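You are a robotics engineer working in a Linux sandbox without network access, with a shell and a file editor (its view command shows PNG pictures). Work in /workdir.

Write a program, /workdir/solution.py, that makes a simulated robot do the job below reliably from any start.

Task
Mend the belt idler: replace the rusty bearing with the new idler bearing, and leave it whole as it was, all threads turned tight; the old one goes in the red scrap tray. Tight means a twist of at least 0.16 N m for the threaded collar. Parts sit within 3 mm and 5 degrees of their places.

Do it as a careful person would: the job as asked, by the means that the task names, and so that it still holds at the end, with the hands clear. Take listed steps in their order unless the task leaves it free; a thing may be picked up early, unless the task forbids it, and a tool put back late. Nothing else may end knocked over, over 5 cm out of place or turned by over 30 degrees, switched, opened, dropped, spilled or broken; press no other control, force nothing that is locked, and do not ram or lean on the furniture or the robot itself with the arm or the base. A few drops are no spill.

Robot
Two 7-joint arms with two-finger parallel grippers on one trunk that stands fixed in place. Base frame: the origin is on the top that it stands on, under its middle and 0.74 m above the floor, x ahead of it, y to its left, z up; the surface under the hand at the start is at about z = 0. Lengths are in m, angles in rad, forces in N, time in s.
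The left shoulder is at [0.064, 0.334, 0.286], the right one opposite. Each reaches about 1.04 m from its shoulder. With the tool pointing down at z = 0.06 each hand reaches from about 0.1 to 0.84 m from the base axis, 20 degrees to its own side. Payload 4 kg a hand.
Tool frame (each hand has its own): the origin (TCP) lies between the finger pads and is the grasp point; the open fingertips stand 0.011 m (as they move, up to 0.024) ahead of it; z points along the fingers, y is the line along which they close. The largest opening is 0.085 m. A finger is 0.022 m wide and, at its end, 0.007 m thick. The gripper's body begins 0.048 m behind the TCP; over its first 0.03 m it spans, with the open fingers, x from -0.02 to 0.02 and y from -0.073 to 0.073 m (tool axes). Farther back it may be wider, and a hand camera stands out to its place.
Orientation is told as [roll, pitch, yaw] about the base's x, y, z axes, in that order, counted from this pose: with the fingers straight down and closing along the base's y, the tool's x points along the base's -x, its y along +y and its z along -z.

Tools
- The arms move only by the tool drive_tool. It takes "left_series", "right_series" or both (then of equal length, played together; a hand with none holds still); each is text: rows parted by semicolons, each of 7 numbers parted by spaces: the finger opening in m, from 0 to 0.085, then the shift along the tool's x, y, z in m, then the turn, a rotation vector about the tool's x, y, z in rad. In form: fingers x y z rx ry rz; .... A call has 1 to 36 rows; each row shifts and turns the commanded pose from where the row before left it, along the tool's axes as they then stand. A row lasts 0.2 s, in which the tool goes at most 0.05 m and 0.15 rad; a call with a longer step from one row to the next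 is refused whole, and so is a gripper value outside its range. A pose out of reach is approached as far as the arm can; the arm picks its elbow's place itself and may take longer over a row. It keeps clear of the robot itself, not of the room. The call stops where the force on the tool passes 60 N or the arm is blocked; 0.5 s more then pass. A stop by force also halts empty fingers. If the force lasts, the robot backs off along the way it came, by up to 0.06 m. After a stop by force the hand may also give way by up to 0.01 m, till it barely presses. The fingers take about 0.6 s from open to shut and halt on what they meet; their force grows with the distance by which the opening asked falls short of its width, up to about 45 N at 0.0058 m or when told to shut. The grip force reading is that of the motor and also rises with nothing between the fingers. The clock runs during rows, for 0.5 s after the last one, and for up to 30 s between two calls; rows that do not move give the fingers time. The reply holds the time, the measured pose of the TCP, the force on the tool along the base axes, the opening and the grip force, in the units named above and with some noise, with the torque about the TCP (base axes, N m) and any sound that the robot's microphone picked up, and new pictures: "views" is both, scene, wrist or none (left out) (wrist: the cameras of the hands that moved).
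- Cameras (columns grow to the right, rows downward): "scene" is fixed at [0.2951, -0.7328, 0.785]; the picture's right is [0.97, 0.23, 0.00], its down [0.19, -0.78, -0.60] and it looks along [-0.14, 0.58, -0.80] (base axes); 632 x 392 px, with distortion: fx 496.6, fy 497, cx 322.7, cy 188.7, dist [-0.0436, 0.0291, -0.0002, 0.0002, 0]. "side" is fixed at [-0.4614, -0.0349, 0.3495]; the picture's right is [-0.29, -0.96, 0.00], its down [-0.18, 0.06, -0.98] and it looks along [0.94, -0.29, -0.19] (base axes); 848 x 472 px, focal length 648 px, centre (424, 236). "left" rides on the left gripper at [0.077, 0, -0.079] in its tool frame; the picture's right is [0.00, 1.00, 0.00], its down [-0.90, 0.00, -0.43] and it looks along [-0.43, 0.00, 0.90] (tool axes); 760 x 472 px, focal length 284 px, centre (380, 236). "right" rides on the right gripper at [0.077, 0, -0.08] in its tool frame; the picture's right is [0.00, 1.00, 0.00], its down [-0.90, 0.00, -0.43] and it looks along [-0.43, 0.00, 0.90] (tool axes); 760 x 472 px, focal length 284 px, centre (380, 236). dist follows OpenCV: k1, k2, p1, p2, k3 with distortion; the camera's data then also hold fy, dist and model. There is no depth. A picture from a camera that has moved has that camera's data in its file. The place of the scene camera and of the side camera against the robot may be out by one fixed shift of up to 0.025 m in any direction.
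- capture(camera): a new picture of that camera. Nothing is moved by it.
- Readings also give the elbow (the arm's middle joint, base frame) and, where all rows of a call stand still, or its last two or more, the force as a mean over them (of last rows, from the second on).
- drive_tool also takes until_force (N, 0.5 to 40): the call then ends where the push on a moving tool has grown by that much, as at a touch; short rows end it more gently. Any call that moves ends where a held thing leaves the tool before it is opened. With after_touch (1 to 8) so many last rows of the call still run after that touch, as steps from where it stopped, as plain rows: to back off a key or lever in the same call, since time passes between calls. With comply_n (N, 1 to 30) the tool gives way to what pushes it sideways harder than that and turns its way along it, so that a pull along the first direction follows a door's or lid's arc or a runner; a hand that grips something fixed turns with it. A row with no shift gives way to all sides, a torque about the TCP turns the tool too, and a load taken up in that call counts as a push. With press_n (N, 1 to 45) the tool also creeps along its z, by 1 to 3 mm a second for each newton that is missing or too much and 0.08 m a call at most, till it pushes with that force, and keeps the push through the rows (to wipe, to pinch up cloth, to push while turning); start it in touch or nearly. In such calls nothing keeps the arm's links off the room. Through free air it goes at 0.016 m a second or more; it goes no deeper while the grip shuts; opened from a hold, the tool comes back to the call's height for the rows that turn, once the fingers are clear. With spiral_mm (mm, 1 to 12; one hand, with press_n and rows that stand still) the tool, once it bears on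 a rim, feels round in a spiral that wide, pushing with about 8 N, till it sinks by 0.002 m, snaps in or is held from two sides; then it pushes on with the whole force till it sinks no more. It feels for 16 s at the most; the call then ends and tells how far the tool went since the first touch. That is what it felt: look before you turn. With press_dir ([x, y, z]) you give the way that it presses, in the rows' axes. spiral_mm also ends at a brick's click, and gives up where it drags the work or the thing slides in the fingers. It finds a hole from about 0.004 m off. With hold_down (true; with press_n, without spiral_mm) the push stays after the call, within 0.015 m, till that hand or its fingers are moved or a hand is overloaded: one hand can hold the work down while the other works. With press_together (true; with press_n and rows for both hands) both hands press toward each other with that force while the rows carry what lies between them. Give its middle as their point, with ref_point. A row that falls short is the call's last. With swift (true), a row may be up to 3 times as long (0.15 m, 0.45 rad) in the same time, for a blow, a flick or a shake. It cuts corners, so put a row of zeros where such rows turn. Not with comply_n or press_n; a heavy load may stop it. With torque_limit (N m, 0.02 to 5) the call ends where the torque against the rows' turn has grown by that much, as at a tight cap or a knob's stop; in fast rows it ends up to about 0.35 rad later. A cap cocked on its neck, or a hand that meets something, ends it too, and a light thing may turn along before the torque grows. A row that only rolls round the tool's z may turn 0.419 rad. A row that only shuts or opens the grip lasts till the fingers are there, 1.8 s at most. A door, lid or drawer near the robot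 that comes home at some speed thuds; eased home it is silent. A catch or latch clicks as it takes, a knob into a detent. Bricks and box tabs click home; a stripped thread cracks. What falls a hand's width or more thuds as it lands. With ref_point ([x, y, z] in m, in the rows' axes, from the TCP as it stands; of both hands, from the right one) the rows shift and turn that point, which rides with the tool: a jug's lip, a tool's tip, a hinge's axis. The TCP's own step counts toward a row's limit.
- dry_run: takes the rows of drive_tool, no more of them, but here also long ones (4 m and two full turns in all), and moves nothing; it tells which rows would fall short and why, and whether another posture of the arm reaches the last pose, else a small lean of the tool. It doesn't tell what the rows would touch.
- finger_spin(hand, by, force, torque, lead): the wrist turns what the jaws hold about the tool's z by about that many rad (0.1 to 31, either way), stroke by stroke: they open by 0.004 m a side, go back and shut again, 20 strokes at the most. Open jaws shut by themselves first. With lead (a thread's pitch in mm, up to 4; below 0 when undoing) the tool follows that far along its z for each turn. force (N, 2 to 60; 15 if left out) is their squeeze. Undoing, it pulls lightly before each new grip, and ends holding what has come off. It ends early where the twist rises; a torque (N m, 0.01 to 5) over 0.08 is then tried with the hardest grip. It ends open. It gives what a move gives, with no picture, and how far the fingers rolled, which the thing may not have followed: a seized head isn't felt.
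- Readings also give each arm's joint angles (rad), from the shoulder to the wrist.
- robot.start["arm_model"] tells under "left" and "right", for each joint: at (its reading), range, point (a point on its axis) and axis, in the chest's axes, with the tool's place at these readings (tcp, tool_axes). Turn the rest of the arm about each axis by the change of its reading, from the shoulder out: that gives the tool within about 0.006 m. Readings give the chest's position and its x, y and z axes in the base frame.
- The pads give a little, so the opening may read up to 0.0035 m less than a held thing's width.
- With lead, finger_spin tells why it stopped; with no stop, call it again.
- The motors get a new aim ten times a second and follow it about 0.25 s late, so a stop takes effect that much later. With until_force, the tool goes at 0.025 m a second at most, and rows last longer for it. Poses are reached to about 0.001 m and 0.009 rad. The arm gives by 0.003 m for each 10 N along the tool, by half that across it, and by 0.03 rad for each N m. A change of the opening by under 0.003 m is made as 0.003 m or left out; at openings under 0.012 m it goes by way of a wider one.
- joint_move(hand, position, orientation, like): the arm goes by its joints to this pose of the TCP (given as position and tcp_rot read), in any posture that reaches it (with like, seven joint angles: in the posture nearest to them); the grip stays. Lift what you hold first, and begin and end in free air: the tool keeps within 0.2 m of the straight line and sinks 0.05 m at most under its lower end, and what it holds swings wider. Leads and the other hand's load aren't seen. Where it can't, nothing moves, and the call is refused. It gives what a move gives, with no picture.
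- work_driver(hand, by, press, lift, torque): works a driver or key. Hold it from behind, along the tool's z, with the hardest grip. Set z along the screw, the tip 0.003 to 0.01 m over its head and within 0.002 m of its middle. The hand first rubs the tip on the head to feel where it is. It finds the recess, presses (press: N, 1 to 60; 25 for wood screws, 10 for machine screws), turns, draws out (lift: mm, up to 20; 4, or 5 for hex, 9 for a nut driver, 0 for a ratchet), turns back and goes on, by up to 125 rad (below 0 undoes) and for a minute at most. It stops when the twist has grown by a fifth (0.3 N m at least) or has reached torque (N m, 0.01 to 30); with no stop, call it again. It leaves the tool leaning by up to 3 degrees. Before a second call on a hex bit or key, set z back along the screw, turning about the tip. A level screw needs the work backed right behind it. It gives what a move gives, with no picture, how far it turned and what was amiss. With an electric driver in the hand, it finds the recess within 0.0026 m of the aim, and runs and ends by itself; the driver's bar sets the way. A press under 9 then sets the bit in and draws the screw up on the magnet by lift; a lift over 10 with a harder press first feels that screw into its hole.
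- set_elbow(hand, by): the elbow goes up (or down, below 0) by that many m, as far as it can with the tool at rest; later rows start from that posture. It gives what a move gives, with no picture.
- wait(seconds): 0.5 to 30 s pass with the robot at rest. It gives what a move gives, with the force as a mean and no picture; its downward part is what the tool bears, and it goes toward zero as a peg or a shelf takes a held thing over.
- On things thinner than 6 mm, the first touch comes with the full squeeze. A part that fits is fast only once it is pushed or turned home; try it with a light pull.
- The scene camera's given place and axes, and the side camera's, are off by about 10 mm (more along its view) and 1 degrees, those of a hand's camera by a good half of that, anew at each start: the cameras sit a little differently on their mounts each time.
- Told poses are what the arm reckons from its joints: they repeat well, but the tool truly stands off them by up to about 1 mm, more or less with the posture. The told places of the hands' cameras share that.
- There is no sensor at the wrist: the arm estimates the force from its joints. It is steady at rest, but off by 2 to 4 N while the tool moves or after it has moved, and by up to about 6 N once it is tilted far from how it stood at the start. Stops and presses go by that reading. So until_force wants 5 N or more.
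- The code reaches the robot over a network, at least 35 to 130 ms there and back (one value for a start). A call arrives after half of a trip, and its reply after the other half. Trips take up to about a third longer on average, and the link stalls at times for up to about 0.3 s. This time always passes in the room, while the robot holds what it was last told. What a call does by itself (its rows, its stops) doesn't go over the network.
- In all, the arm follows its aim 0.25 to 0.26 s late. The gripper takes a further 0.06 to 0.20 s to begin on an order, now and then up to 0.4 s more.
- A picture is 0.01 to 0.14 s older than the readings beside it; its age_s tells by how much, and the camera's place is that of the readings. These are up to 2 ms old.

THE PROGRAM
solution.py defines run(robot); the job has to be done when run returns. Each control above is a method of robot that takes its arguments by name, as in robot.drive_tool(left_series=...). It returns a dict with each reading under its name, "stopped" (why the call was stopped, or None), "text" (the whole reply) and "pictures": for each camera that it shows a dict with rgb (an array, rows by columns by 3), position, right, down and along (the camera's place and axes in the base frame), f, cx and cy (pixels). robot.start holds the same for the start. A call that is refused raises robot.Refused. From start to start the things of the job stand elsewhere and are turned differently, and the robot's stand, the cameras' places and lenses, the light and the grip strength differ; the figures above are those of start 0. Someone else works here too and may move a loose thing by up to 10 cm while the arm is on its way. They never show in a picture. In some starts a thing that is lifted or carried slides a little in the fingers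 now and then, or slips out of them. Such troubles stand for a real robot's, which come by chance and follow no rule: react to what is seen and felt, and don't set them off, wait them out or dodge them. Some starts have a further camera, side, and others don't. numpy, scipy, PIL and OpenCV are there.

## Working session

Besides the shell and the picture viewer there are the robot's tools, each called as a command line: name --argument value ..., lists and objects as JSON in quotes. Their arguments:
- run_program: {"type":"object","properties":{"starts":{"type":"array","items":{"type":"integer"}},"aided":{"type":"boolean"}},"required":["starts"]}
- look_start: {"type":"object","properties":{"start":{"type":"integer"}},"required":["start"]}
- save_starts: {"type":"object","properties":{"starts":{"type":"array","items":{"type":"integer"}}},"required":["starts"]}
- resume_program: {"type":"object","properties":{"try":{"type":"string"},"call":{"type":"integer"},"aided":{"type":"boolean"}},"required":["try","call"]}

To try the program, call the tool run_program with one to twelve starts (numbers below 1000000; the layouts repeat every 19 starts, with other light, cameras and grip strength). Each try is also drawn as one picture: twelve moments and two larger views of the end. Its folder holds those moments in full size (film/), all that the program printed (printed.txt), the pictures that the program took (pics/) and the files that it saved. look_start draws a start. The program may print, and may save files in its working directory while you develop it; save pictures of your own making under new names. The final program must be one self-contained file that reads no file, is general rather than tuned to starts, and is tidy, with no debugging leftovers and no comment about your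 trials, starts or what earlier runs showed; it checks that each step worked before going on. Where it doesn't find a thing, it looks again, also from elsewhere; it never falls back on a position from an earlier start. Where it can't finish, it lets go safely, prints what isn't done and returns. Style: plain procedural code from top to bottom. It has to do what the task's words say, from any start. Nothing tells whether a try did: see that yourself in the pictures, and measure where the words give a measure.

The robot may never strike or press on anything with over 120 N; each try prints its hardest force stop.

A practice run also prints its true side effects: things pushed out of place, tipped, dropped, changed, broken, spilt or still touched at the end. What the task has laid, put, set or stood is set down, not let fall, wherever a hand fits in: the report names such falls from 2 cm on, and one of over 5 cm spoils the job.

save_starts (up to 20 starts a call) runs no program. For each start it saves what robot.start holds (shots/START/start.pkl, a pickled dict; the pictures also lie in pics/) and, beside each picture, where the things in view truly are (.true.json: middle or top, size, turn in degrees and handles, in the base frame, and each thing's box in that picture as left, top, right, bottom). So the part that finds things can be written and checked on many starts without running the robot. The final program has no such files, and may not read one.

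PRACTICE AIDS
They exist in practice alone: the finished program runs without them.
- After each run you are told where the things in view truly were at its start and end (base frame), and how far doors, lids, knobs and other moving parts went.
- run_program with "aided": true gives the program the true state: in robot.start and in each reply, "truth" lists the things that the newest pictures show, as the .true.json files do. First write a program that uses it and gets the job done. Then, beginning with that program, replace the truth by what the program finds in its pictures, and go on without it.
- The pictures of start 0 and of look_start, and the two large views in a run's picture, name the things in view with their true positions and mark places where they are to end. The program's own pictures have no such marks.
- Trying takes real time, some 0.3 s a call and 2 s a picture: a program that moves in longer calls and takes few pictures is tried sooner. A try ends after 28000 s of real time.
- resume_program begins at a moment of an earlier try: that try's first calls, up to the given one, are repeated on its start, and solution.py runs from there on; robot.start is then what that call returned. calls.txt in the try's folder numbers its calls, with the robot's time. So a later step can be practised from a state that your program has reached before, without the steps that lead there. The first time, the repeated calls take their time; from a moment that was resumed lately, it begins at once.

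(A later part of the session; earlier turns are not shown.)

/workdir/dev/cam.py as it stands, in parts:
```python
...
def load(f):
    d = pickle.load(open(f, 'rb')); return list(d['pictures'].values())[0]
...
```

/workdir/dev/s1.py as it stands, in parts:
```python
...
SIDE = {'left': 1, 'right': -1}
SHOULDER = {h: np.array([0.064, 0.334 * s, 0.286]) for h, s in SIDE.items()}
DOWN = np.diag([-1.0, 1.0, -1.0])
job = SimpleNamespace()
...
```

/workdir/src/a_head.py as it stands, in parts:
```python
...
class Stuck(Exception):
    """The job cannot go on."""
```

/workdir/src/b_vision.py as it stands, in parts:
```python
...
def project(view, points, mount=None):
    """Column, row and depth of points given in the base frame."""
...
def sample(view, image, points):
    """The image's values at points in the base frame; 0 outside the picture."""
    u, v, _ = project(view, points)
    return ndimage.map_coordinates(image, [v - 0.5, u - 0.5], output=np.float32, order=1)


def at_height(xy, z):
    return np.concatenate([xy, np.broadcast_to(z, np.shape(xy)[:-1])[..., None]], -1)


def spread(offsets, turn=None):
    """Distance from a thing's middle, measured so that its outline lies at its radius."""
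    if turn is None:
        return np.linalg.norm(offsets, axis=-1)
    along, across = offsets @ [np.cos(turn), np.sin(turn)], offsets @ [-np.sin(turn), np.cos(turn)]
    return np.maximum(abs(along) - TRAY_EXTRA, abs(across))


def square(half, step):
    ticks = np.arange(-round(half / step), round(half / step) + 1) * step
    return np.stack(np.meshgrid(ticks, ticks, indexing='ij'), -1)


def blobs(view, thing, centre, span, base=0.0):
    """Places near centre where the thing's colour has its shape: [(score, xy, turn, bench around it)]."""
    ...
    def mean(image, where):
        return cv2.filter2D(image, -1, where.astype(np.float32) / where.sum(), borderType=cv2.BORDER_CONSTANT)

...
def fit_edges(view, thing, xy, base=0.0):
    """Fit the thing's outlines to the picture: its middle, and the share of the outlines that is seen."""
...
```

```bash
cd /workdir; cat >> src/b_vision.py <<'E'
def locate(view, thing, centre, span, base=0.0):
    """Where the picture shows the thing standing at the height base, nearest to centre; else None."""
    found = []
    for score, xy, turn, bench in blobs(view, thing, centre, span, base):
        if thing is TRAY:
            if score > 0.6 and bench > 0.25:
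                found.append(np.append(xy, turn))
        elif base > 0 or bench > 0.4:
            xy, share = fit_edges(view, thing, xy, base)
            twin = {NEW: UPPER, UPPER: NEW}.get(thing)
            if share > 0.68 and not (twin in job.at and spread(xy - job.at[twin]) < 0.025):
                found.append((xy, share))
    if thing is TRAY:
        return found[0] if found else None
    return min(found, key=lambda f: spread(f[0] - centre) - 0.2 * f[1])[0] if found else None


def find_cap(views):
    """The place of the idler's cap on which most pictures agree."""
    seen = []
    for view in views:
        green = view.colours['green'].astype(np.float32)
        for score, xy, _, _ in blobs(view, CAP, np.array([0.25, 0.0]), 0.55, CAP.seat):
            around = square(0.08, 0.01)
            bench = sample(view, green, at_height(xy + around, CAP.seat)).mean()
            if score > 0.55 and bench > 0.2 and fit_edges(view, CAP, xy, CAP.seat)[1] > 0.88:
                seen.append((xy, bench * (1.0 if view.camera in SIDE else 0.5)))
    votes = [weight + sum(w for other, w in seen if spread(other - xy) < 0.05) for xy, weight in seen]
    return seen[int(np.argmax(votes))][0] if seen else None


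def solve_mount(sightings, xy, z):
    """The error of a camera's mount and the place of a mark, from the mark's pixel in several views."""
    def misses(x):
        pixels = [project(view, np.append(x[6:], z), x[:6])[:2] for view, _ in sightings]
        return (np.array(pixels) - [pixel for _, pixel in sightings]).ravel()

    doubt = np.array([0.007] * 3 + [0.009] * 3)
    x = optimize.least_squares(lambda x: np.append(misses(x) / 0.4, x[:6] / doubt), np.append(np.zeros(6), xy),
                               x_scale=0.01).x
    return x[:6], x[6:], abs(misses(x)).max()


# ---------------------------------------------------------------- the map of the bench

def carve(view):
    """Whatever lies in front of bare bench or floor in a picture is free room."""
    slack = 0.002 if view.camera in job.mount else 0.02 if view.camera in SIDE else 0.05
    floor = cv2.morphologyEx(view.colours['floor'].astype(np.uint8), cv2.MORPH_OPEN, np.ones((25, 25))) > 0
    for mask, unknown, target in ((view.colours['green'] | floor, ~job.free, job.free),
                                  (view.colours['green'], ~job.bench, job.bench)):
        room = cv2.distanceTransform(cv2.medianBlur(mask.astype(np.uint8), 3), cv2.DIST_L2, 3)
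        level, i, j = np.nonzero(unknown)
        points = at_height(GRID[i, j], LEVELS[level])
        depth = project(view, points)[2]
        target[level, i, j] = sample(view, room - 1, points) * depth / view.lens['f'] > slack


def heights(without=None):
    """Height of what stands on each cell of the bench; unseen room counts as taken."""
    solid = ~job.free
    first_high = np.searchsorted(LEVELS, 0.05)
    solid[first_high:] = np.logical_and.accumulate(solid[first_high:])
    top = (solid * np.append(LEVELS[1:], 0.28)[:, None, None]).max(0)

    def level(where, height):
        top[where] = np.minimum(top[where], height)

    def build(where, height):
        top[where] = np.maximum(top[where], height)

    from_axis, from_mast = spread(GRID - job.axis), spread(GRID)
    from_arms = np.minimum(*(spread(GRID - shoulder[:2]) for shoulder in SHOULDER.values()))
    level((from_axis < 0.08) | (from_mast < 0.13) | (from_arms < 0.11), 0.037)
    for thing, at in job.at.items():
        outside = spread(GRID - at[:2], *at[2:]) - thing.radius
        level(outside < 0.025, thing.height)
        level(outside < 0.008, 0)
    for thing, at in job.at.items():
        outside = spread(GRID - at[:2], *at[2:]) - thing.radius
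        if thing is not without:
            build(outside < 0.001, thing.height + 0.008 * (thing is PULLEY))
        elif thing is TRAY:
            build(abs(outside + 0.002) < 0.003, thing.height)
    for radius, height in [*SHAFT, *((p.radius, p.seat + p.height) for p in job.on_shaft if p is not without)]:
        build(from_axis < radius + 0.001, height)
    build((from_mast < 0.05) | ((abs(GRID[..., 0] + 0.02) < 0.095) & (abs(GRID[..., 1]) < 0.03)), 0.105)
    build(from_arms < 0.048, 0.28)
    return top


def widened(top, margin):
    n = 2 * round(margin / CELL) + 1
    return cv2.dilate(np.where(top > 0, top, -1).astype(np.float32), cv2.getStructuringElement(cv2.MORPH_ELLIPSE, (n, n)))


def lookup(chart, xy):
    cell = np.clip(np.round((xy - GRID[0, 0]) / CELL).astype(int), 0, np.array(chart.shape) - 1)
    return chart[cell[..., 0], cell[..., 1]]


def hand_points(opening, load=None):
    """Points on the lower faces of the gripper and its load, in the tool frame."""
    jaw = opening / 2
    boxes = [(-0.011, 0.011, jaw, jaw + 0.007, TIP), (-0.011, 0.011, jaw, jaw + 0.012, 0.010),
             (-0.011, 0.011, jaw, jaw + 0.021, -0.005), (-0.019, 0.019, jaw, jaw + 0.031, -0.017),
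             (-0.02, 0.02, 0, 0.073, -0.047), (-0.055, 0.10, 0, 0.022, -0.068), (-0.038, 0.038, 0, 0.04, -0.082),
             (-0.045, 0.09, 0, 0.045, -0.115), (-0.045, 0.045, 0, 0.045, -0.17), (-0.045, 0.045, 0, 0.045, -0.23)]
    if load:
        boxes.append((-load.radius, load.radius, 0, 0.7 * load.radius, GRIP))
    points = [(x, side * y, z) for x0, x1, y0, y1, z in boxes for side in (1, -1)
              for x in np.linspace(x0, x1, int((x1 - x0) / 0.008) + 2)
              for y in np.linspace(y0, y1, int((y1 - y0) / 0.008) + 2)]
    return np.array(points)


def lift_needed(chart, points, pose):
    """How far the hand must rise from this pose to clear the chart's heights."""
    placed = pose[:3] + points @ axes(*pose[3:]).T
    return np.max(lookup(chart, placed[:, :2]) - placed[:, 2])


E
cat > src/c_motion.py <<'E'
# ---------------------------------------------------------------- moving

def wrap(angle):
    return (angle + np.pi) % (2 * np.pi) - np.pi


def axes(yaw, lean, roll=0.0):
    return Rotation.from_euler('xyz', [roll, lean, yaw]).as_matrix() @ DOWN


def reading(hand, name):
    return np.array(job.reply[f'{hand}_{name}'], float)


def here(hand):
    _, lean, yaw = reading(hand, 'tcp_rot')
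    return np.array([*reading(hand, 'position'), yaw, lean])


def other(hand):
    return 'left' if hand == 'right' else 'right'


def polar(hand, point):
    x, y = point[:2] - SHOULDER[hand][:2]
    return np.hypot(x, y), np.arctan2(y, x)


def cartesian(hand, radius, azimuth):
    return SHOULDER[hand][:2] + radius * np.array([np.cos(azimuth), np.sin(azimuth)])


def wrist_turn(hand):
    """The tool's yaw against the forearm; the last joint lets it lie between 0 and 2 pi."""
    return np.pi - SIDE[hand] * reading(hand, 'joint angles')[6]


def facing(hand, xy, z, turn=np.pi, lean=0.0):
    """The pose at this place with about that turn of the wrist."""
    return np.array([*xy, z, polar(hand, xy)[1] + turn, lean])


def backed(pose, distance):
    return pose - np.append(axes(*pose[3:])[:, 2] * distance, [0, 0])


def in_reach(hand, pose):
    return 0.255 < np.linalg.norm(backed(pose, 0.31)[:3] - SHOULDER[hand]) < 0.71


def rows_along(hand, path, step=0.04, turn=0.14):
    """Rows that lead from the measured pose through the poses of the path."""
    last = here(hand)
    frame, rows = axes(*last[3:], reading(hand, 'tcp_rot')[0]), []
    for pose in path:
        change = pose - last
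        change[3] = wrap(change[3])
        count = int(max(np.linalg.norm(change[:3]) / step, np.hypot(*change[3:]) / turn)) + 1
        for k in range(1, count + 1):
            ahead = axes(*(last + change * k / count)[3:])
            rows.append([*(frame.T @ change[:3] / count), *Rotation.from_matrix(frame.T @ ahead).as_rotvec()])
            frame = ahead
        last = pose
    return rows


def series(hand, rows):
    return {f'{hand}_series': '; '.join(' '.join(f'{v:.6f}' for v in (job.jaws[hand], *row)) for row in rows)}


def drive(hand, rows, **options):
    """Play the rows; returns why they were stopped, or None."""
    for first in range(0, len(rows), 36):
        job.reply = job.robot.drive_tool(**series(hand, rows[first:first + 36]), **options)
        if job.reply['stopped']:
            break
    return job.reply['stopped']


def push(distance, step=0.002):
    """Rows that shift along the fingers."""
    count = int(abs(distance) / step - 1e-6) + 1
    return [[0, 0, distance / count, 0, 0, 0]] * count


def roll(angle, step=0.35, lead=0.0):
    """Rows that turn about the fingers, clockwise from above, and follow a thread of that lead."""
    count = int(abs(angle) / step) + 1
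    return [[0, 0, lead * angle / count / (2 * np.pi), 0, 0, angle / count]] * count


def set_jaws(hand, opening):
    job.jaws[hand] = opening
    drive(hand, push(0))


def holds(hand, part):
    return job.jaws[hand] == 0 and abs(reading(hand, 'opening') - 2 * part.radius + 0.0005) < 0.003


def can_follow(hand, path):
    rows = rows_along(hand, path[:-3:max(2, len(path) // 12)] + path[-3:], 1.0, 1.0)
    return 'fall short' not in job.robot.dry_run(**series(hand, rows))['text']


def route(hand, goal, chart, points, bulge):
    """A path that swings about the shoulder to the goal and stays over the chart's heights."""
    start = here(hand)
    (r0, a0), (r1, a1) = polar(hand, start), polar(hand, goal)
    forearm = start[3] - wrist_turn(hand)
    yaw = forearm + wrap(a1 - forearm) + (goal[3] - a1) % (2 * np.pi)
    length = spread(goal[:2] - start[:2]) + 2 * abs(bulge)
    count = int(max(length / 0.035, np.hypot(yaw - start[3], goal[4] - start[4]) / 0.135)) + 1
    fine = np.array([[*cartesian(hand, r0 + (r1 - r0) * t + bulge * np.sin(np.pi * t), a0 + (a1 - a0) * t),
                      *(start[2:] + t * (np.array([goal[2], yaw, goal[4]]) - start[2:]))]
                     for t in np.linspace(0, 1, 3 * count + 1)])
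    low = np.array([pose[2] + lift_needed(chart, points, pose) + 0.005 for pose in fine])
    z = np.maximum(fine[:, 2], ndimage.maximum_filter1d(low, 5))
    fine[:, 2] = np.minimum(np.maximum.accumulate(z), np.maximum.accumulate(z[::-1])[::-1])
    return [*fine[::3], goal]


def travel(hand, goals, then=0.0, load=None, opening=None):
    """Go to the first of the poses from which the tool can also go on by `then`; returns it, or None."""
    if opening is not None:
        job.jaws[hand] = opening
    chart = widened(heights(), 0.012) if job.axis is not None else np.zeros((1, 1))
    points = hand_points(max(reading(hand, 'opening'), job.jaws[hand]), load)
    for bulge in (0.0, 0.1, -0.1):
        for goal in goals:
            path = route(hand, goal, chart, points, bulge)
            if not can_follow(hand, path + [backed(goal, -then)]):
                continue
            drive(hand, rows_along(hand, path))
            if load and not holds(hand, load):
                return None
            if abs(wrap(here(hand)[3] - wrist_turn(hand) - polar(hand, goal)[1])) > 0.4:
                job.reply = job.robot.set_elbow(hand=hand, by=0.2)
            if np.linalg.norm(here(hand)[:3] - goal[:3]) < 0.01:
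                drive(hand, rows_along(hand, [goal]))
                return goal
    return None


def feel(hand, goal, force=8):
    """Move straight to the goal; True if something stops the tool before it."""
    for _ in range(TRIES):
        before = here(hand)
        if not drive(hand, rows_along(hand, [goal], 0.004), until_force=force):
            return False
        if np.linalg.norm((here(hand) - before)[:3]) < 0.001:
            break
    return True


def withdraw(hand, distance=HOVER):
    drive(hand, push(-distance, 0.02))


def make_way(hand):
    """Swing this arm outward until it is clear of the other one's work."""
    work = [job.axis, *(at[:2] for at in job.at.values() if polar(other(hand), at)[0] < 0.8)]
    swept = np.concatenate([np.linspace(SHOULDER[other(hand)][:2], xy, 20) for xy in work])
    tall = widened(heights(), 0.12) > 0.25
    best = None
    for azimuth in SIDE[hand] * np.arange(-0.75, 1.8, 0.3):
        xy = cartesian(hand, 0.26, azimuth)
        if best is not None and (spread(swept - best).min() > 0.3 or (lookup(tall, xy) and job.walled(xy))):
            break
        best = xy
    if not travel(hand, [facing(hand, best, 0.36, turn) for turn in (np.pi, 2.2, 4.1)], opening=0.085) is not None:
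        raise Stuck(f'the {hand} arm cannot get out of the way')


def use(hand):
    if job.active != hand:
        make_way(other(hand))
        job.active = hand


E
```

```text
(no output)
```

```bash
cd /workdir && ls src dev runs && cat src/a_head.py src/b_vision.py
```

```text
dev:
base.py
cam.py
data.py
e1.py
e10.py
e2.py
e3.py
e4.py
e5.py
e6.py
e7.py
e8.py
e9.py
mont.py
pr.sh
s1.py
t1.py

runs:
002_start10
003_start10
004_start10
005_start10
006_start10
007_start10
008_start10
009_start10
010_start10
011_start10
012_start10
013_start10
014_start0
014_start16
014_start18
015_start19
015_start20
015_start21
015_start22
015_start23
015_start24
015_start25
015_start26
015_start27
015_start28
016_start29
016_start30
016_start31
016_start32
016_start33
016_start34
016_start35
016_start36
016_start37

src:
a_head.py
b_vision.py
c_motion.py
"""Mend the belt idler: strip the shaft, scrap the rusty bearing, and build it up with the new one.

A pose is [x, y, z, yaw, lean] of the TCP; lean tips the tool about the line on which the fingers close.
"""
from collections import namedtuple
from types import SimpleNamespace

import cv2
import numpy as np
from scipy import ndimage, optimize
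from scipy.spatial.transform import Rotation

# seat: height of the underside on the shaft. face: inner and outer radius of the coloured ring that is searched
# for, and its height. edges: outlines as (radius, lower z, upper z, side on which the channel is higher).
Thing = namedtuple('Thing', 'name radius height seat colour face channel edges')
SEAL = ((0.0145, 0.016, 0.016, 1), (0.0100, 0.016, 0.016, -1))
CAP = Thing('grease cap', 0.0085, 0.015, 0.103, 'red', (0, 0.0085, 0.007), (1, -1, 0), ((0.0085, 0, 0.0138, 1),))
COLLAR = Thing('threaded collar', 0.015, 0.014, 0.088, 'black', (0, 0.015, 0.007), (0, -1, 0), ((0.015, 0, 0.014, 1),))
UPPER = Thing('upper bearing', 0.0175, 0.016, 0.072, 'blue', (0.0105, 0.014, 0.016), (-1, 0, 1), SEAL)
PULLEY = Thing('pulley', 0.029, 0.032, 0.048, 'grey', (0.020, 0.029, 0.032), (1, -1, 0), ((0.029, 0, 0.032, 1),))
SPACER = Thing('spacer', 0.0105, 0.016, 0.056, 'gold', (0.0075, 0.0105, 0.016), (1, 0, 0),
               ((0.0105, 0.016, 0.016, 1), (0.0075, 0.016, 0.016, -1)))
RUSTY = Thing('rusty bearing', 0.0175, 0.016, 0.040, 'brown', (0, 0.0175, 0.008), (1, -1, 0), ((0.0175, 0, 0.016, 1),))
NEW = UPPER._replace(name='new bearing', seat=0.040)
TRAY = Thing('scrap tray', 0.050, 0.028, None, 'red', (0, 0.050, 0.022), None, ())
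TRAY_EXTRA = 0.015      # its half length less its half width
TRAY_FLOOR = 0.004
SHAFT = ((0.021, 0.037), (0.0072, 0.087), (0.0045, 0.112))      # radius and top of its steps

SIDE = {'left': 1, 'right': -1}
SHOULDER = {hand: np.array([0.064, 0.334 * side, 0.286]) for hand, side in SIDE.items()}
DOWN = np.diag([-1.0, 1.0, -1.0])
TIP = 0.0245            # fingertips ahead of the TCP
GRIP = 0.0262           # TCP above the underside of a gripped part
HOVER = 0.040           # from the last look to the grip
LEANS = (0.0, 0.2, -0.2, 0.35, -0.35, 0.5)
TRIES = 6

CELL = 0.004
GRID = np.stack(np.meshgrid(np.arange(-0.3, 0.76, CELL), np.arange(-0.8, 0.8, CELL), indexing='ij'), -1)
LEVELS = np.array([0.004, 0.012, 0.02, 0.03, 0.04, 0.05, 0.07, 0.09, 0.12, 0.15, 0.18, 0.21, 0.24, 0.27])
MARGINS = (0.004, 0.008, 0.016, 0.028)

job = SimpleNamespace()


class Stuck(Exception):
    """The job cannot go on."""


# ---------------------------------------------------------------- pictures

def make_view(camera, picture):
    """A picture with its camera's data and its colour classes."""
    rgb = cv2.GaussianBlur(picture['rgb'].astype(np.float32), (0, 0), 0.7)
    r, g, b = rgb.transpose(2, 0, 1)
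    warm, cool, light = (r - g) / (r + g + 8), (b - g) / (b + g + 8), rgb.max(2)
    green = (warm < -0.15) & (cool < 0.04) & (cool > -0.25)
    bench_light = np.median(light[green]) if green.any() else 80
    black = (light < 0.5 * bench_light) & (abs(warm) < 0.15)
    colours = {'green': green, 'black': black, 'red': warm > 0.36,
               'floor': (warm > 0.08) & (warm < 0.36) & (cool > -0.07),
               'brown': (warm > 0.08) & (warm < 0.38) & (cool < -0.06),
               'gold': (warm > -0.02) & (warm < 0.2) & (cool < -0.14),
               'blue': (cool > 0.08) & (b > 1.25 * r),
               'grey': (abs(warm) < 0.1) & (abs(cool) < 0.1) & ~black}
    return SimpleNamespace(camera=camera, rgb=rgb, colours=colours, lens=picture,
                           place=np.array(picture['position']),
                           frame=np.array([picture['right'], picture['down'], picture['along']]).T)


def mounted(view, mount=None):
    """The camera's place and axes, corrected by the shift and turn found for its mount."""
    mount = job.mount.get(view.camera, np.zeros(6)) if mount is None else mount
    return view.place + view.frame @ mount[:3], view.frame @ Rotation.from_rotvec(mount[3:]).as_matrix()


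def project(view, points, mount=None):
    """Column, row and depth of points given in the base frame."""
    place, frame = mounted(view, mount)
    local = (points - place) @ frame
    depth = np.maximum(local[..., 2], 1e-3)
    x, y = local[..., 0] / depth, local[..., 1] / depth
    k1, k2 = view.lens.get('dist', (0, 0))[:2]
    rr = np.minimum(x * x + y * y, 3)
    scale = 1 + k1 * rr + k2 * rr * rr
    lens = view.lens
    return lens['cx'] + lens['f'] * x * scale, lens['cy'] + lens.get('fy', lens['f']) * y * scale, depth


def sample(view, image, points):
    """The image's values at points in the base frame; 0 outside the picture."""
    u, v, _ = project(view, points)
    return ndimage.map_coordinates(image, [v - 0.5, u - 0.5], output=np.float32, order=1)


def at_height(xy, z):
    return np.concatenate([xy, np.broadcast_to(z, np.shape(xy)[:-1])[..., None]], -1)


def spread(offsets, turn=None):
    """Distance from a thing's middle, measured so that its outline lies at its radius."""
    if turn is None:
        return np.linalg.norm(offsets, axis=-1)
    along, across = offsets @ [np.cos(turn), np.sin(turn)], offsets @ [-np.sin(turn), np.cos(turn)]
    return np.maximum(abs(along) - TRAY_EXTRA, abs(across))


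def square(half, step):
    ticks = np.arange(-round(half / step), round(half / step) + 1) * step
    return np.stack(np.meshgrid(ticks, ticks, indexing='ij'), -1)


def blobs(view, thing, centre, span, base=0.0):
    """Places near centre where the thing's colour has its shape: [(score, xy, turn, bench around it)]."""
    inner, outer, rise = thing.face
    step = 0.003 if thing is TRAY else max(0.001, span / 300)
    plane = square(span + outer + 0.02, step) + centre
    points = at_height(plane, base + rise)
    own, green = (sample(view, view.colours[c].astype(np.float32), points) for c in (thing.colour, 'green'))
    stencil = square(outer + 0.035, step)

    def mean(image, where):
        return cv2.filter2D(image, -1, where.astype(np.float32) / where.sum(), borderType=cv2.BORDER_CONSTANT)

    turns = np.arange(0, np.pi, np.pi / 18) if thing is TRAY else [None]
    scores = []
    for turn in turns:
        r = spread(stencil, turn)
        rim = (r > outer + 0.002) & (r < outer + 0.009)
        scores.append(mean(own - green, (r >= inner) & (r <= outer)) - mean(own, rim))
    score, best = np.max(scores, 0), np.argmax(scores, 0)
    peak = (score == ndimage.maximum_filter(score, int(2 * outer / step))) & (score > 0.3)
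    found = []
    for cell in sorted(zip(*np.nonzero(peak & (spread(plane - centre) <= span))), key=lambda c: -score[c])[:8]:
        turn = turns[best[cell]]
        r = spread(plane - plane[cell], turn) - thing.radius
        found.append((score[cell], plane[cell], turn, green[(r > 0.004) & (r < 0.016)].mean()))
    return found


def fit_edges(view, thing, xy, base=0.0):
    """Fit the thing's outlines to the picture: its middle, and the share of the outlines that is seen."""
    channel = view.rgb @ np.float32(thing.channel)
    eye = mounted(view)[0]
    pixel = np.linalg.norm(eye - [*xy, base]) / view.lens['f']
    angle = np.linspace(0, 2 * np.pi, 48, endpoint=False)
    normal = np.tile(np.stack([np.cos(angle), np.sin(angle)], 1), (len(thing.edges), 1))
    radius, low, high, side = np.repeat(thing.edges, len(angle), 0).T
    design = np.column_stack([normal, side])
    for reach in (0.004, 0.0025, 0.0015):
        out = np.linspace(-1, 1, 41) * max(reach, 2.5 * pixel)
        z = base + np.where(normal @ (eye[:2] - xy) > radius, low, high)
        points = at_height(xy + normal[:, None] * (radius[:, None] + out)[..., None], z[:, None])
        slope = -side[:, None] * ndimage.gaussian_filter1d(sample(view, channel, points),
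                                                          0.6 * pixel / (out[1] - out[0]), order=1, mode='nearest')
        strength = slope.max(1) * pixel / (out[1] - out[0])
        crest = np.maximum(slope - 0.7 * slope.max(1, keepdims=True), 0) + 1e-9
        offset = crest @ out / crest.sum(1)
        clear = (strength > 2) & (strength > 0.25 * np.median(strength))
        if clear.sum() < 12:
            return xy, 0.0
        shift = optimize.least_squares(lambda s: np.append((design @ s - offset)[clear], s[2]), np.zeros(3),
                                       loss='cauchy', f_scale=0.5 * pixel).x
        xy = xy + shift[:2]
    on_line = abs(design @ shift - offset) < max(0.0006, 0.8 * pixel)
    return xy, np.mean(clear & on_line) * (abs(shift[2]) < max(0.0012, pixel))


def locate(view, thing, centre, span, base=0.0):
    """Where the picture shows the thing standing at the height base, nearest to centre; else None."""
    found = []
    for score, xy, turn, bench in blobs(view, thing, centre, span, base):
        if thing is TRAY:
            if score > 0.6 and bench > 0.25:
                found.append(np.append(xy, turn))
        elif base > 0 or bench > 0.4:
            xy, share = fit_edges(view, thing, xy, base)
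            twin = {NEW: UPPER, UPPER: NEW}.get(thing)
            if share > 0.68 and not (twin in job.at and spread(xy - job.at[twin]) < 0.025):
                found.append((xy, share))
    if thing is TRAY:
        return found[0] if found else None
    return min(found, key=lambda f: spread(f[0] - centre) - 0.2 * f[1])[0] if found else None


def find_cap(views):
    """The place of the idler's cap on which most pictures agree."""
    seen = []
    for view in views:
        green = view.colours['green'].astype(np.float32)
        for score, xy, _, _ in blobs(view, CAP, np.array([0.25, 0.0]), 0.55, CAP.seat):
            around = square(0.08, 0.01)
            bench = sample(view, green, at_height(xy + around, CAP.seat)).mean()
            if score > 0.55 and bench > 0.2 and fit_edges(view, CAP, xy, CAP.seat)[1] > 0.88:
                seen.append((xy, bench * (1.0 if view.camera in SIDE else 0.5)))
    votes = [weight + sum(w for other, w in seen if spread(other - xy) < 0.05) for xy, weight in seen]
    return seen[int(np.argmax(votes))][0] if seen else None


def solve_mount(sightings, xy, z):
    """The error of a camera's mount and the place of a mark, from the mark's pixel in several views."""
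    def misses(x):
        pixels = [project(view, np.append(x[6:], z), x[:6])[:2] for view, _ in sightings]
        return (np.array(pixels) - [pixel for _, pixel in sightings]).ravel()

    doubt = np.array([0.007] * 3 + [0.009] * 3)
    x = optimize.least_squares(lambda x: np.append(misses(x) / 0.4, x[:6] / doubt), np.append(np.zeros(6), xy),
                               x_scale=0.01).x
    return x[:6], x[6:], abs(misses(x)).max()


# ---------------------------------------------------------------- the map of the bench

def carve(view):
    """Whatever lies in front of bare bench or floor in a picture is free room."""
    slack = 0.002 if view.camera in job.mount else 0.02 if view.camera in SIDE else 0.05
    floor = cv2.morphologyEx(view.colours['floor'].astype(np.uint8), cv2.MORPH_OPEN, np.ones((25, 25))) > 0
    for mask, unknown, target in ((view.colours['green'] | floor, ~job.free, job.free),
                                  (view.colours['green'], ~job.bench, job.bench)):
        room = cv2.distanceTransform(cv2.medianBlur(mask.astype(np.uint8), 3), cv2.DIST_L2, 3)
        level, i, j = np.nonzero(unknown)
        points = at_height(GRID[i, j], LEVELS[level])
        depth = project(view, points)[2]
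        target[level, i, j] = sample(view, room - 1, points) * depth / view.lens['f'] > slack


def heights(without=None):
    """Height of what stands on each cell of the bench; unseen room counts as taken."""
    solid = ~job.free
    first_high = np.searchsorted(LEVELS, 0.05)
    solid[first_high:] = np.logical_and.accumulate(solid[first_high:])
    top = (solid * np.append(LEVELS[1:], 0.28)[:, None, None]).max(0)

    def level(where, height):
        top[where] = np.minimum(top[where], height)

    def build(where, height):
        top[where] = np.maximum(top[where], height)

    from_axis, from_mast = spread(GRID - job.axis), spread(GRID)
    from_arms = np.minimum(*(spread(GRID - shoulder[:2]) for shoulder in SHOULDER.values()))
    level((from_axis < 0.08) | (from_mast < 0.13) | (from_arms < 0.11), 0.037)
    for thing, at in job.at.items():
        outside = spread(GRID - at[:2], *at[2:]) - thing.radius
        level(outside < 0.025, thing.height)
        level(outside < 0.008, 0)
    for thing, at in job.at.items():
        outside = spread(GRID - at[:2], *at[2:]) - thing.radius
        if thing is not without:
            build(outside < 0.001, thing.height + 0.008 * (thing is PULLEY))
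        elif thing is TRAY:
            build(abs(outside + 0.002) < 0.003, thing.height)
    for radius, height in [*SHAFT, *((p.radius, p.seat + p.height) for p in job.on_shaft if p is not without)]:
        build(from_axis < radius + 0.001, height)
    build((from_mast < 0.05) | ((abs(GRID[..., 0] + 0.02) < 0.095) & (abs(GRID[..., 1]) < 0.03)), 0.105)
    build(from_arms < 0.048, 0.28)
    return top


def widened(top, margin):
    n = 2 * round(margin / CELL) + 1
    return cv2.dilate(np.where(top > 0, top, -1).astype(np.float32), cv2.getStructuringElement(cv2.MORPH_ELLIPSE, (n, n)))


def lookup(chart, xy):
    cell = np.clip(np.round((xy - GRID[0, 0]) / CELL).astype(int), 0, np.array(chart.shape) - 1)
    return chart[cell[..., 0], cell[..., 1]]


def hand_points(opening, load=None):
    """Points on the lower faces of the gripper and its load, in the tool frame."""
    jaw = opening / 2
    boxes = [(-0.011, 0.011, jaw, jaw + 0.007, TIP), (-0.011, 0.011, jaw, jaw + 0.012, 0.010),
             (-0.011, 0.011, jaw, jaw + 0.021, -0.005), (-0.019, 0.019, jaw, jaw + 0.031, -0.017),
             (-0.02, 0.02, 0, 0.073, -0.047), (-0.055, 0.10, 0, 0.022, -0.068), (-0.038, 0.038, 0, 0.04, -0.082),
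             (-0.045, 0.09, 0, 0.045, -0.115), (-0.045, 0.045, 0, 0.045, -0.17), (-0.045, 0.045, 0, 0.045, -0.23)]
    if load:
        boxes.append((-load.radius, load.radius, 0, 0.7 * load.radius, GRIP))
    points = [(x, side * y, z) for x0, x1, y0, y1, z in boxes for side in (1, -1)
              for x in np.linspace(x0, x1, int((x1 - x0) / 0.008) + 2)
              for y in np.linspace(y0, y1, int((y1 - y0) / 0.008) + 2)]
    return np.array(points)


def lift_needed(chart, points, pose):
    """How far the hand must rise from this pose to clear the chart's heights."""
    placed = pose[:3] + points @ axes(*pose[3:]).T
    return np.max(lookup(chart, placed[:, :2]) - placed[:, 2])
```

```bash
cd /workdir && cat src/c_motion.py && cat dev/data.py dev/t1.py dev/s1.py
```

```text
# ---------------------------------------------------------------- moving

def wrap(angle):
    return (angle + np.pi) % (2 * np.pi) - np.pi


def axes(yaw, lean, roll=0.0):
    return Rotation.from_euler('xyz', [roll, lean, yaw]).as_matrix() @ DOWN


def reading(hand, name):
    return np.array(job.reply[f'{hand}_{name}'], float)


def here(hand):
    _, lean, yaw = reading(hand, 'tcp_rot')
    return np.array([*reading(hand, 'position'), yaw, lean])


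def other(hand):
    return 'left' if hand == 'right' else 'right'


def polar(hand, point):
    x, y = point[:2] - SHOULDER[hand][:2]
    return np.hypot(x, y), np.arctan2(y, x)


def cartesian(hand, radius, azimuth):
    return SHOULDER[hand][:2] + radius * np.array([np.cos(azimuth), np.sin(azimuth)])


def wrist_turn(hand):
    """The tool's yaw against the forearm; the last joint lets it lie between 0 and 2 pi."""
    return np.pi - SIDE[hand] * reading(hand, 'joint angles')[6]


def facing(hand, xy, z, turn=np.pi, lean=0.0):
    """The pose at this place with about that turn of the wrist."""
    return np.array([*xy, z, polar(hand, xy)[1] + turn, lean])


def backed(pose, distance):
    return pose - np.append(axes(*pose[3:])[:, 2] * distance, [0, 0])


def in_reach(hand, pose):
    return 0.255 < np.linalg.norm(backed(pose, 0.31)[:3] - SHOULDER[hand]) < 0.71


def rows_along(hand, path, step=0.04, turn=0.14):
    """Rows that lead from the measured pose through the poses of the path."""
    last = here(hand)
    frame, rows = axes(*last[3:], reading(hand, 'tcp_rot')[0]), []
    for pose in path:
        change = pose - last
        change[3] = wrap(change[3])
        count = int(max(np.linalg.norm(change[:3]) / step, np.hypot(*change[3:]) / turn)) + 1
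        for k in range(1, count + 1):
            ahead = axes(*(last + change * k / count)[3:])
            rows.append([*(frame.T @ change[:3] / count), *Rotation.from_matrix(frame.T @ ahead).as_rotvec()])
            frame = ahead
        last = pose
    return rows


def series(hand, rows):
    return {f'{hand}_series': '; '.join(' '.join(f'{v:.6f}' for v in (job.jaws[hand], *row)) for row in rows)}


def drive(hand, rows, **options):
    """Play the rows; returns why they were stopped, or None."""
    for first in range(0, len(rows), 36):
        job.reply = job.robot.drive_tool(**series(hand, rows[first:first + 36]), **options)
        if job.reply['stopped']:
            break
    return job.reply['stopped']


def push(distance, step=0.002):
    """Rows that shift along the fingers."""
    count = int(abs(distance) / step - 1e-6) + 1
    return [[0, 0, distance / count, 0, 0, 0]] * count


def roll(angle, step=0.35, lead=0.0):
    """Rows that turn about the fingers, clockwise from above, and follow a thread of that lead."""
    count = int(abs(angle) / step) + 1
    return [[0, 0, lead * angle / count / (2 * np.pi), 0, 0, angle / count]] * count


def set_jaws(hand, opening):
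    job.jaws[hand] = opening
    drive(hand, push(0))


def holds(hand, part):
    return job.jaws[hand] == 0 and abs(reading(hand, 'opening') - 2 * part.radius + 0.0005) < 0.003


def can_follow(hand, path):
    rows = rows_along(hand, path[:-3:max(2, len(path) // 12)] + path[-3:], 1.0, 1.0)
    return 'fall short' not in job.robot.dry_run(**series(hand, rows))['text']


def route(hand, goal, chart, points, bulge):
    """A path that swings about the shoulder to the goal and stays over the chart's heights."""
    start = here(hand)
    (r0, a0), (r1, a1) = polar(hand, start), polar(hand, goal)
    forearm = start[3] - wrist_turn(hand)
    yaw = forearm + wrap(a1 - forearm) + (goal[3] - a1) % (2 * np.pi)
    length = spread(goal[:2] - start[:2]) + 2 * abs(bulge)
    count = int(max(length / 0.035, np.hypot(yaw - start[3], goal[4] - start[4]) / 0.135)) + 1
    fine = np.array([[*cartesian(hand, r0 + (r1 - r0) * t + bulge * np.sin(np.pi * t), a0 + (a1 - a0) * t),
                      *(start[2:] + t * (np.array([goal[2], yaw, goal[4]]) - start[2:]))]
                     for t in np.linspace(0, 1, 3 * count + 1)])
    low = np.array([pose[2] + lift_needed(chart, points, pose) + 0.005 for pose in fine])
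    z = np.maximum(fine[:, 2], ndimage.maximum_filter1d(low, 5))
    fine[:, 2] = np.minimum(np.maximum.accumulate(z), np.maximum.accumulate(z[::-1])[::-1])
    return [*fine[::3], goal]


def travel(hand, goals, then=0.0, load=None, opening=None):
    """Go to the first of the poses from which the tool can also go on by `then`; returns it, or None."""
    if opening is not None:
        job.jaws[hand] = opening
    chart = widened(heights(), 0.012) if job.axis is not None else np.zeros((1, 1))
    points = hand_points(max(reading(hand, 'opening'), job.jaws[hand]), load)
    for bulge in (0.0, 0.1, -0.1):
        for goal in goals:
            path = route(hand, goal, chart, points, bulge)
            if not can_follow(hand, path + [backed(goal, -then)]):
                continue
            drive(hand, rows_along(hand, path))
            if load and not holds(hand, load):
                return None
            if abs(wrap(here(hand)[3] - wrist_turn(hand) - polar(hand, goal)[1])) > 0.4:
                job.reply = job.robot.set_elbow(hand=hand, by=0.2)
            if np.linalg.norm(here(hand)[:3] - goal[:3]) < 0.01:
                drive(hand, rows_along(hand, [goal]))
                return goal
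    return None


def feel(hand, goal, force=8):
    """Move straight to the goal; True if something stops the tool before it."""
    for _ in range(TRIES):
        before = here(hand)
        if not drive(hand, rows_along(hand, [goal], 0.004), until_force=force):
            return False
        if np.linalg.norm((here(hand) - before)[:3]) < 0.001:
            break
    return True


def withdraw(hand, distance=HOVER):
    drive(hand, push(-distance, 0.02))


def make_way(hand):
    """Swing this arm outward until it is clear of the other one's work."""
    work = [job.axis, *(at[:2] for at in job.at.values() if polar(other(hand), at)[0] < 0.8)]
    swept = np.concatenate([np.linspace(SHOULDER[other(hand)][:2], xy, 20) for xy in work])
    tall = widened(heights(), 0.12) > 0.25
    best = None
    for azimuth in SIDE[hand] * np.arange(-0.75, 1.8, 0.3):
        xy = cartesian(hand, 0.26, azimuth)
        if best is not None and (spread(swept - best).min() > 0.3 or (lookup(tall, xy) and job.walled(xy))):
            break
        best = xy
    if not travel(hand, [facing(hand, best, 0.36, turn) for turn in (np.pi, 2.2, 4.1)], opening=0.085) is not None:
        raise Stuck(f'the {hand} arm cannot get out of the way')


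def use(hand):
    if job.active != hand:
        make_way(other(hand))
        job.active = hand


import pickle, glob, cv2, numpy as np
def load_all():
    out = {}
    for f in sorted(glob.glob('/workdir/runs/01[56]_start*/data.pkl')):
        d = pickle.load(open(f, 'rb'))
        for v in d['pics'].values(): v['rgb'] = cv2.imdecode(v['rgb'], 1)
        out[int(f.split('start')[1].split('/')[0])] = d
    return out
import sys; sys.path.insert(0,'/workdir/dev')
exec(open('/workdir/src/a_head.py').read()+open('/workdir/src/b_vision.py').read())
from data import *
import time
D=load_all()
job.mount={}
for s,d in D.items():
    cap=np.array(d['truth']['grease cap']['centre'])[:2]
    out=[]
    for k,p in d['pics'].items():
        if not k.startswith(('sv','start_sc')): continue
        v=make_view(p['hand'],p)
        for sc,xy,turn,gr in blobs(v,CAP,np.array([.25,0]),.55,CAP.seat):
            ang=np.linspace(0,6.28,40); ring=xy+.06*np.stack([np.cos(ang),np.sin(ang)],1)
            g=sample(v,v.colours['green'].astype(np.float32),at_height(ring,CAP.seat)).mean()
            xy2,sup=fit_edges(v,CAP,xy,CAP.seat)
            e=np.linalg.norm(xy-cap)
            if sc>.4 and (g>.15 or e<.035): out.append('%s%s e%.0f s%.2f g%.2f f%.2f'%('' if e<.035 else 'FALSE ',k[2:5].replace('art','sc'),e*1000,sc,g,sup))
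    print(s,' | '.join(out))
import numpy as np, cv2, json, pickle, time
from types import SimpleNamespace
from scipy.spatial.transform import Rotation
SIDE = {'left': 1, 'right': -1}
SHOULDER = {h: np.array([0.064, 0.334 * s, 0.286]) for h, s in SIDE.items()}
DOWN = np.diag([-1.0, 1.0, -1.0])
job = SimpleNamespace()
import builtins
def print(*a):
    with open('log.txt', 'a') as f: builtins.print(*a, file=f)
def wrap(a): return (a + np.pi) % (2 * np.pi) - np.pi
def axes(yaw, lean=0.0, roll=0.0): return Rotation.from_euler('xyz', [roll, lean, yaw]).as_matrix() @ DOWN
def reading(hand, name): return np.array(job.reply[f'{hand}_{name}'], float)
def bearing_from(hand, p):
    d = np.asarray(p)[:2] - SHOULDER[hand][:2]; return np.arctan2(d[1], d[0])
def wrist_angle(hand): return np.pi - SIDE[hand] * reading(hand, 'joint angles')[6]
def here(hand):
    roll, lean, yaw = reading(hand, 'tcp_rot'); return np.array([*reading(hand, 'position'), yaw, lean])
def unwound(hand, goal):
    goal = np.array(goal, float)
    forearm = here(hand)[3] - wrist_angle(hand)
    az = bearing_from(hand, goal)
    goal[3] = forearm + wrap(az - forearm) + (goal[3] - az) % (2 * np.pi)
    return goal
def rows_along(hand, path, step=0.04, turn=0.14):
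    roll, lean, yaw = reading(hand, 'tcp_rot')
    last = here(hand); frame = axes(yaw, lean, roll); rows = []
    for pose in path:
        d = pose - last
        n = int(max(np.linalg.norm(d[:3]) / step, np.hypot(d[3], d[4]) / turn)) + 1
        for k in range(1, n + 1):
            nxt = axes(*(last + d * k / n)[3:])
            rows.append([*(frame.T @ d[:3] / n), *Rotation.from_matrix(frame.T @ nxt).as_rotvec()])
            frame = nxt
        last = pose
    return rows
def series(hand, rows): return {f'{hand}_series': '; '.join(' '.join(f'{v:.6f}' for v in [job.jaws[hand], *r]) for r in rows)}
def drive(hand, rows, **kw):
    for i in range(0, len(rows), 36):
        job.reply = job.robot.drive_tool(**series(hand, rows[i:i + 36]), **kw)
        if job.reply['stopped']: break
    return job.reply['stopped']
def log(hand, tag):
    p = here(hand); e = reading(hand, 'elbow')
    print(tag, hand[0], 't%.1f' % job.reply['clock'], ' '.join('%.3f' % v for v in p), 'w %.2f' % wrist_angle(hand), 'swivel %.2f' % wrap(p[3] - wrist_angle(hand) - bearing_from(hand, p)), 'elbow', np.round(e, 2), job.reply['stopped'] or '', [k for k in job.reply if 'short' in k] or '')
def go(hand, goal, tag='go'):
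    g = unwound(hand, goal)
    r = job.robot.dry_run(**series(hand, rows_along(hand, [g], 0.2, 0.5)))
    if 'every row' not in r['text']:
        print(tag, 'DRY', np.round(g, 3), r['text'][:300]); return False
    d = g - here(hand)
    if False:
        n = int(abs(d[3]) / 0.4) + 1
        drive(hand, [[0, 0, 0, 0, 0, -d[3] / n]] * n); log(hand, ' roll')
    drive(hand, rows_along(hand, [unwound(hand, goal)]))
    log(hand, tag); return True
def snap(hand, name):
    r = job.robot.capture(camera=hand)
    pic = dict(r['pictures'][hand]); pic['truth'] = r.get('truth'); pic['pose'] = here(hand); pic['hand'] = hand
    job.pics[name] = pic
    for t in r.get('truth', []):
        if 'centre' in t and (t['name'] != 'idler bearing' or t['centre'][2] < 0.02): job.truth[t['name']] = t
def run(robot):
    t0 = time.time()
    job.robot, job.reply, job.jaws, job.pics, job.truth = robot, robot.start, {'left': 0.085, 'right': 0.085}, {}, {}
    for t in robot.start['truth']:
        if 'centre' in t and (t['name'] != 'idler bearing' or t['centre'][2] < 0.02): job.truth[t['name']] = t
    for k, v in robot.start['pictures'].items(): job.pics['start_' + k] = dict(v, hand=k)
    order = sorted(SIDE, key=lambda h: SIDE[h] * here(h)[1])
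    for h in order:
        log(h, 'start')
        p = [0.25, 0.16 * SIDE[h], 0.36]
        go(h, [*p, bearing_from(h, p) + np.clip(wrist_angle(h), 1.2, 2 * np.pi - 1.2), 0], 'sv')
    for h in order:
        p = [0.25, 0.16 * SIDE[h], 0.36]
        snap(h, 'sv0_' + h)
        go(h, [*p, bearing_from(h, p) + np.pi, 0], 'sv')
        job.reply = robot.set_elbow(hand=h, by=0.3); log(h, 'elbow')
        snap(h, 'sv1_' + h)
    cap = np.array(job.truth['grease cap']['centre'])
    h = max(SIDE, key=lambda h: -abs(np.linalg.norm(cap[:2] - SHOULDER[h][:2]) - 0.47))
    o = 'left' if h == 'right' else 'right'
    p = [0.25, 0.5 * SIDE[o], 0.36]
    go(o, [*p, bearing_from(o, p) + np.pi, 0], 'rest')
    az = bearing_from(h, cap)
    for i, (z, w) in enumerate([(0.30, np.pi), (0.24, 4.7), (0.165, 5.5), (0.165, 5.5 - np.pi / 2), (0.165, 5.5 - np.pi), (0.165, 5.5 - 1.5 * np.pi), (0.24, 1.57)]):
        if go(h, [cap[0] + 0.002, cap[1] - 0.001, z, az + w, 0], 'cal'):
            drive(h, [[0] * 6]); snap(h, 'cal%d' % i)
    for name, z in (('idler bearing', 0.15), ('scrap tray', 0.15)):
        if name not in job.truth: print('NOT SEEN', name); continue
        b = np.array(job.truth[name]['centre'])
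        d = b[:2] - SHOULDER[h][:2]; r = np.linalg.norm(d)
        xy = SHOULDER[h][:2] + d / r * np.clip(r, 0.27, 0.68)
        go(h, [*here(h)[:2], 0.2, here(h)[3], 0], 'up')
        for w in (np.pi, 2.2, 4.1):
            if go(h, [*xy, z + 0.01, bearing_from(h, b) + w, 0], name):
                drive(h, [[0] * 6]); snap(h, name + '0')
                if name == 'idler bearing' and np.linalg.norm(xy - cap[:2]) > 0.11 and np.linalg.norm(xy) > 0.16 and w == np.pi:
                    if go(h, [*xy, 0.13, bearing_from(h, b) + w, 0], name): drive(h, [[0] * 6]); snap(h, name + '1')
                break
    for v in job.pics.values(): v['rgb'] = cv2.imencode('.png', v['rgb'])[1]
    pickle.dump(dict(pics=job.pics, truth=job.truth, main=h), open('data.pkl', 'wb'))
    print('real', time.time() - t0)
```

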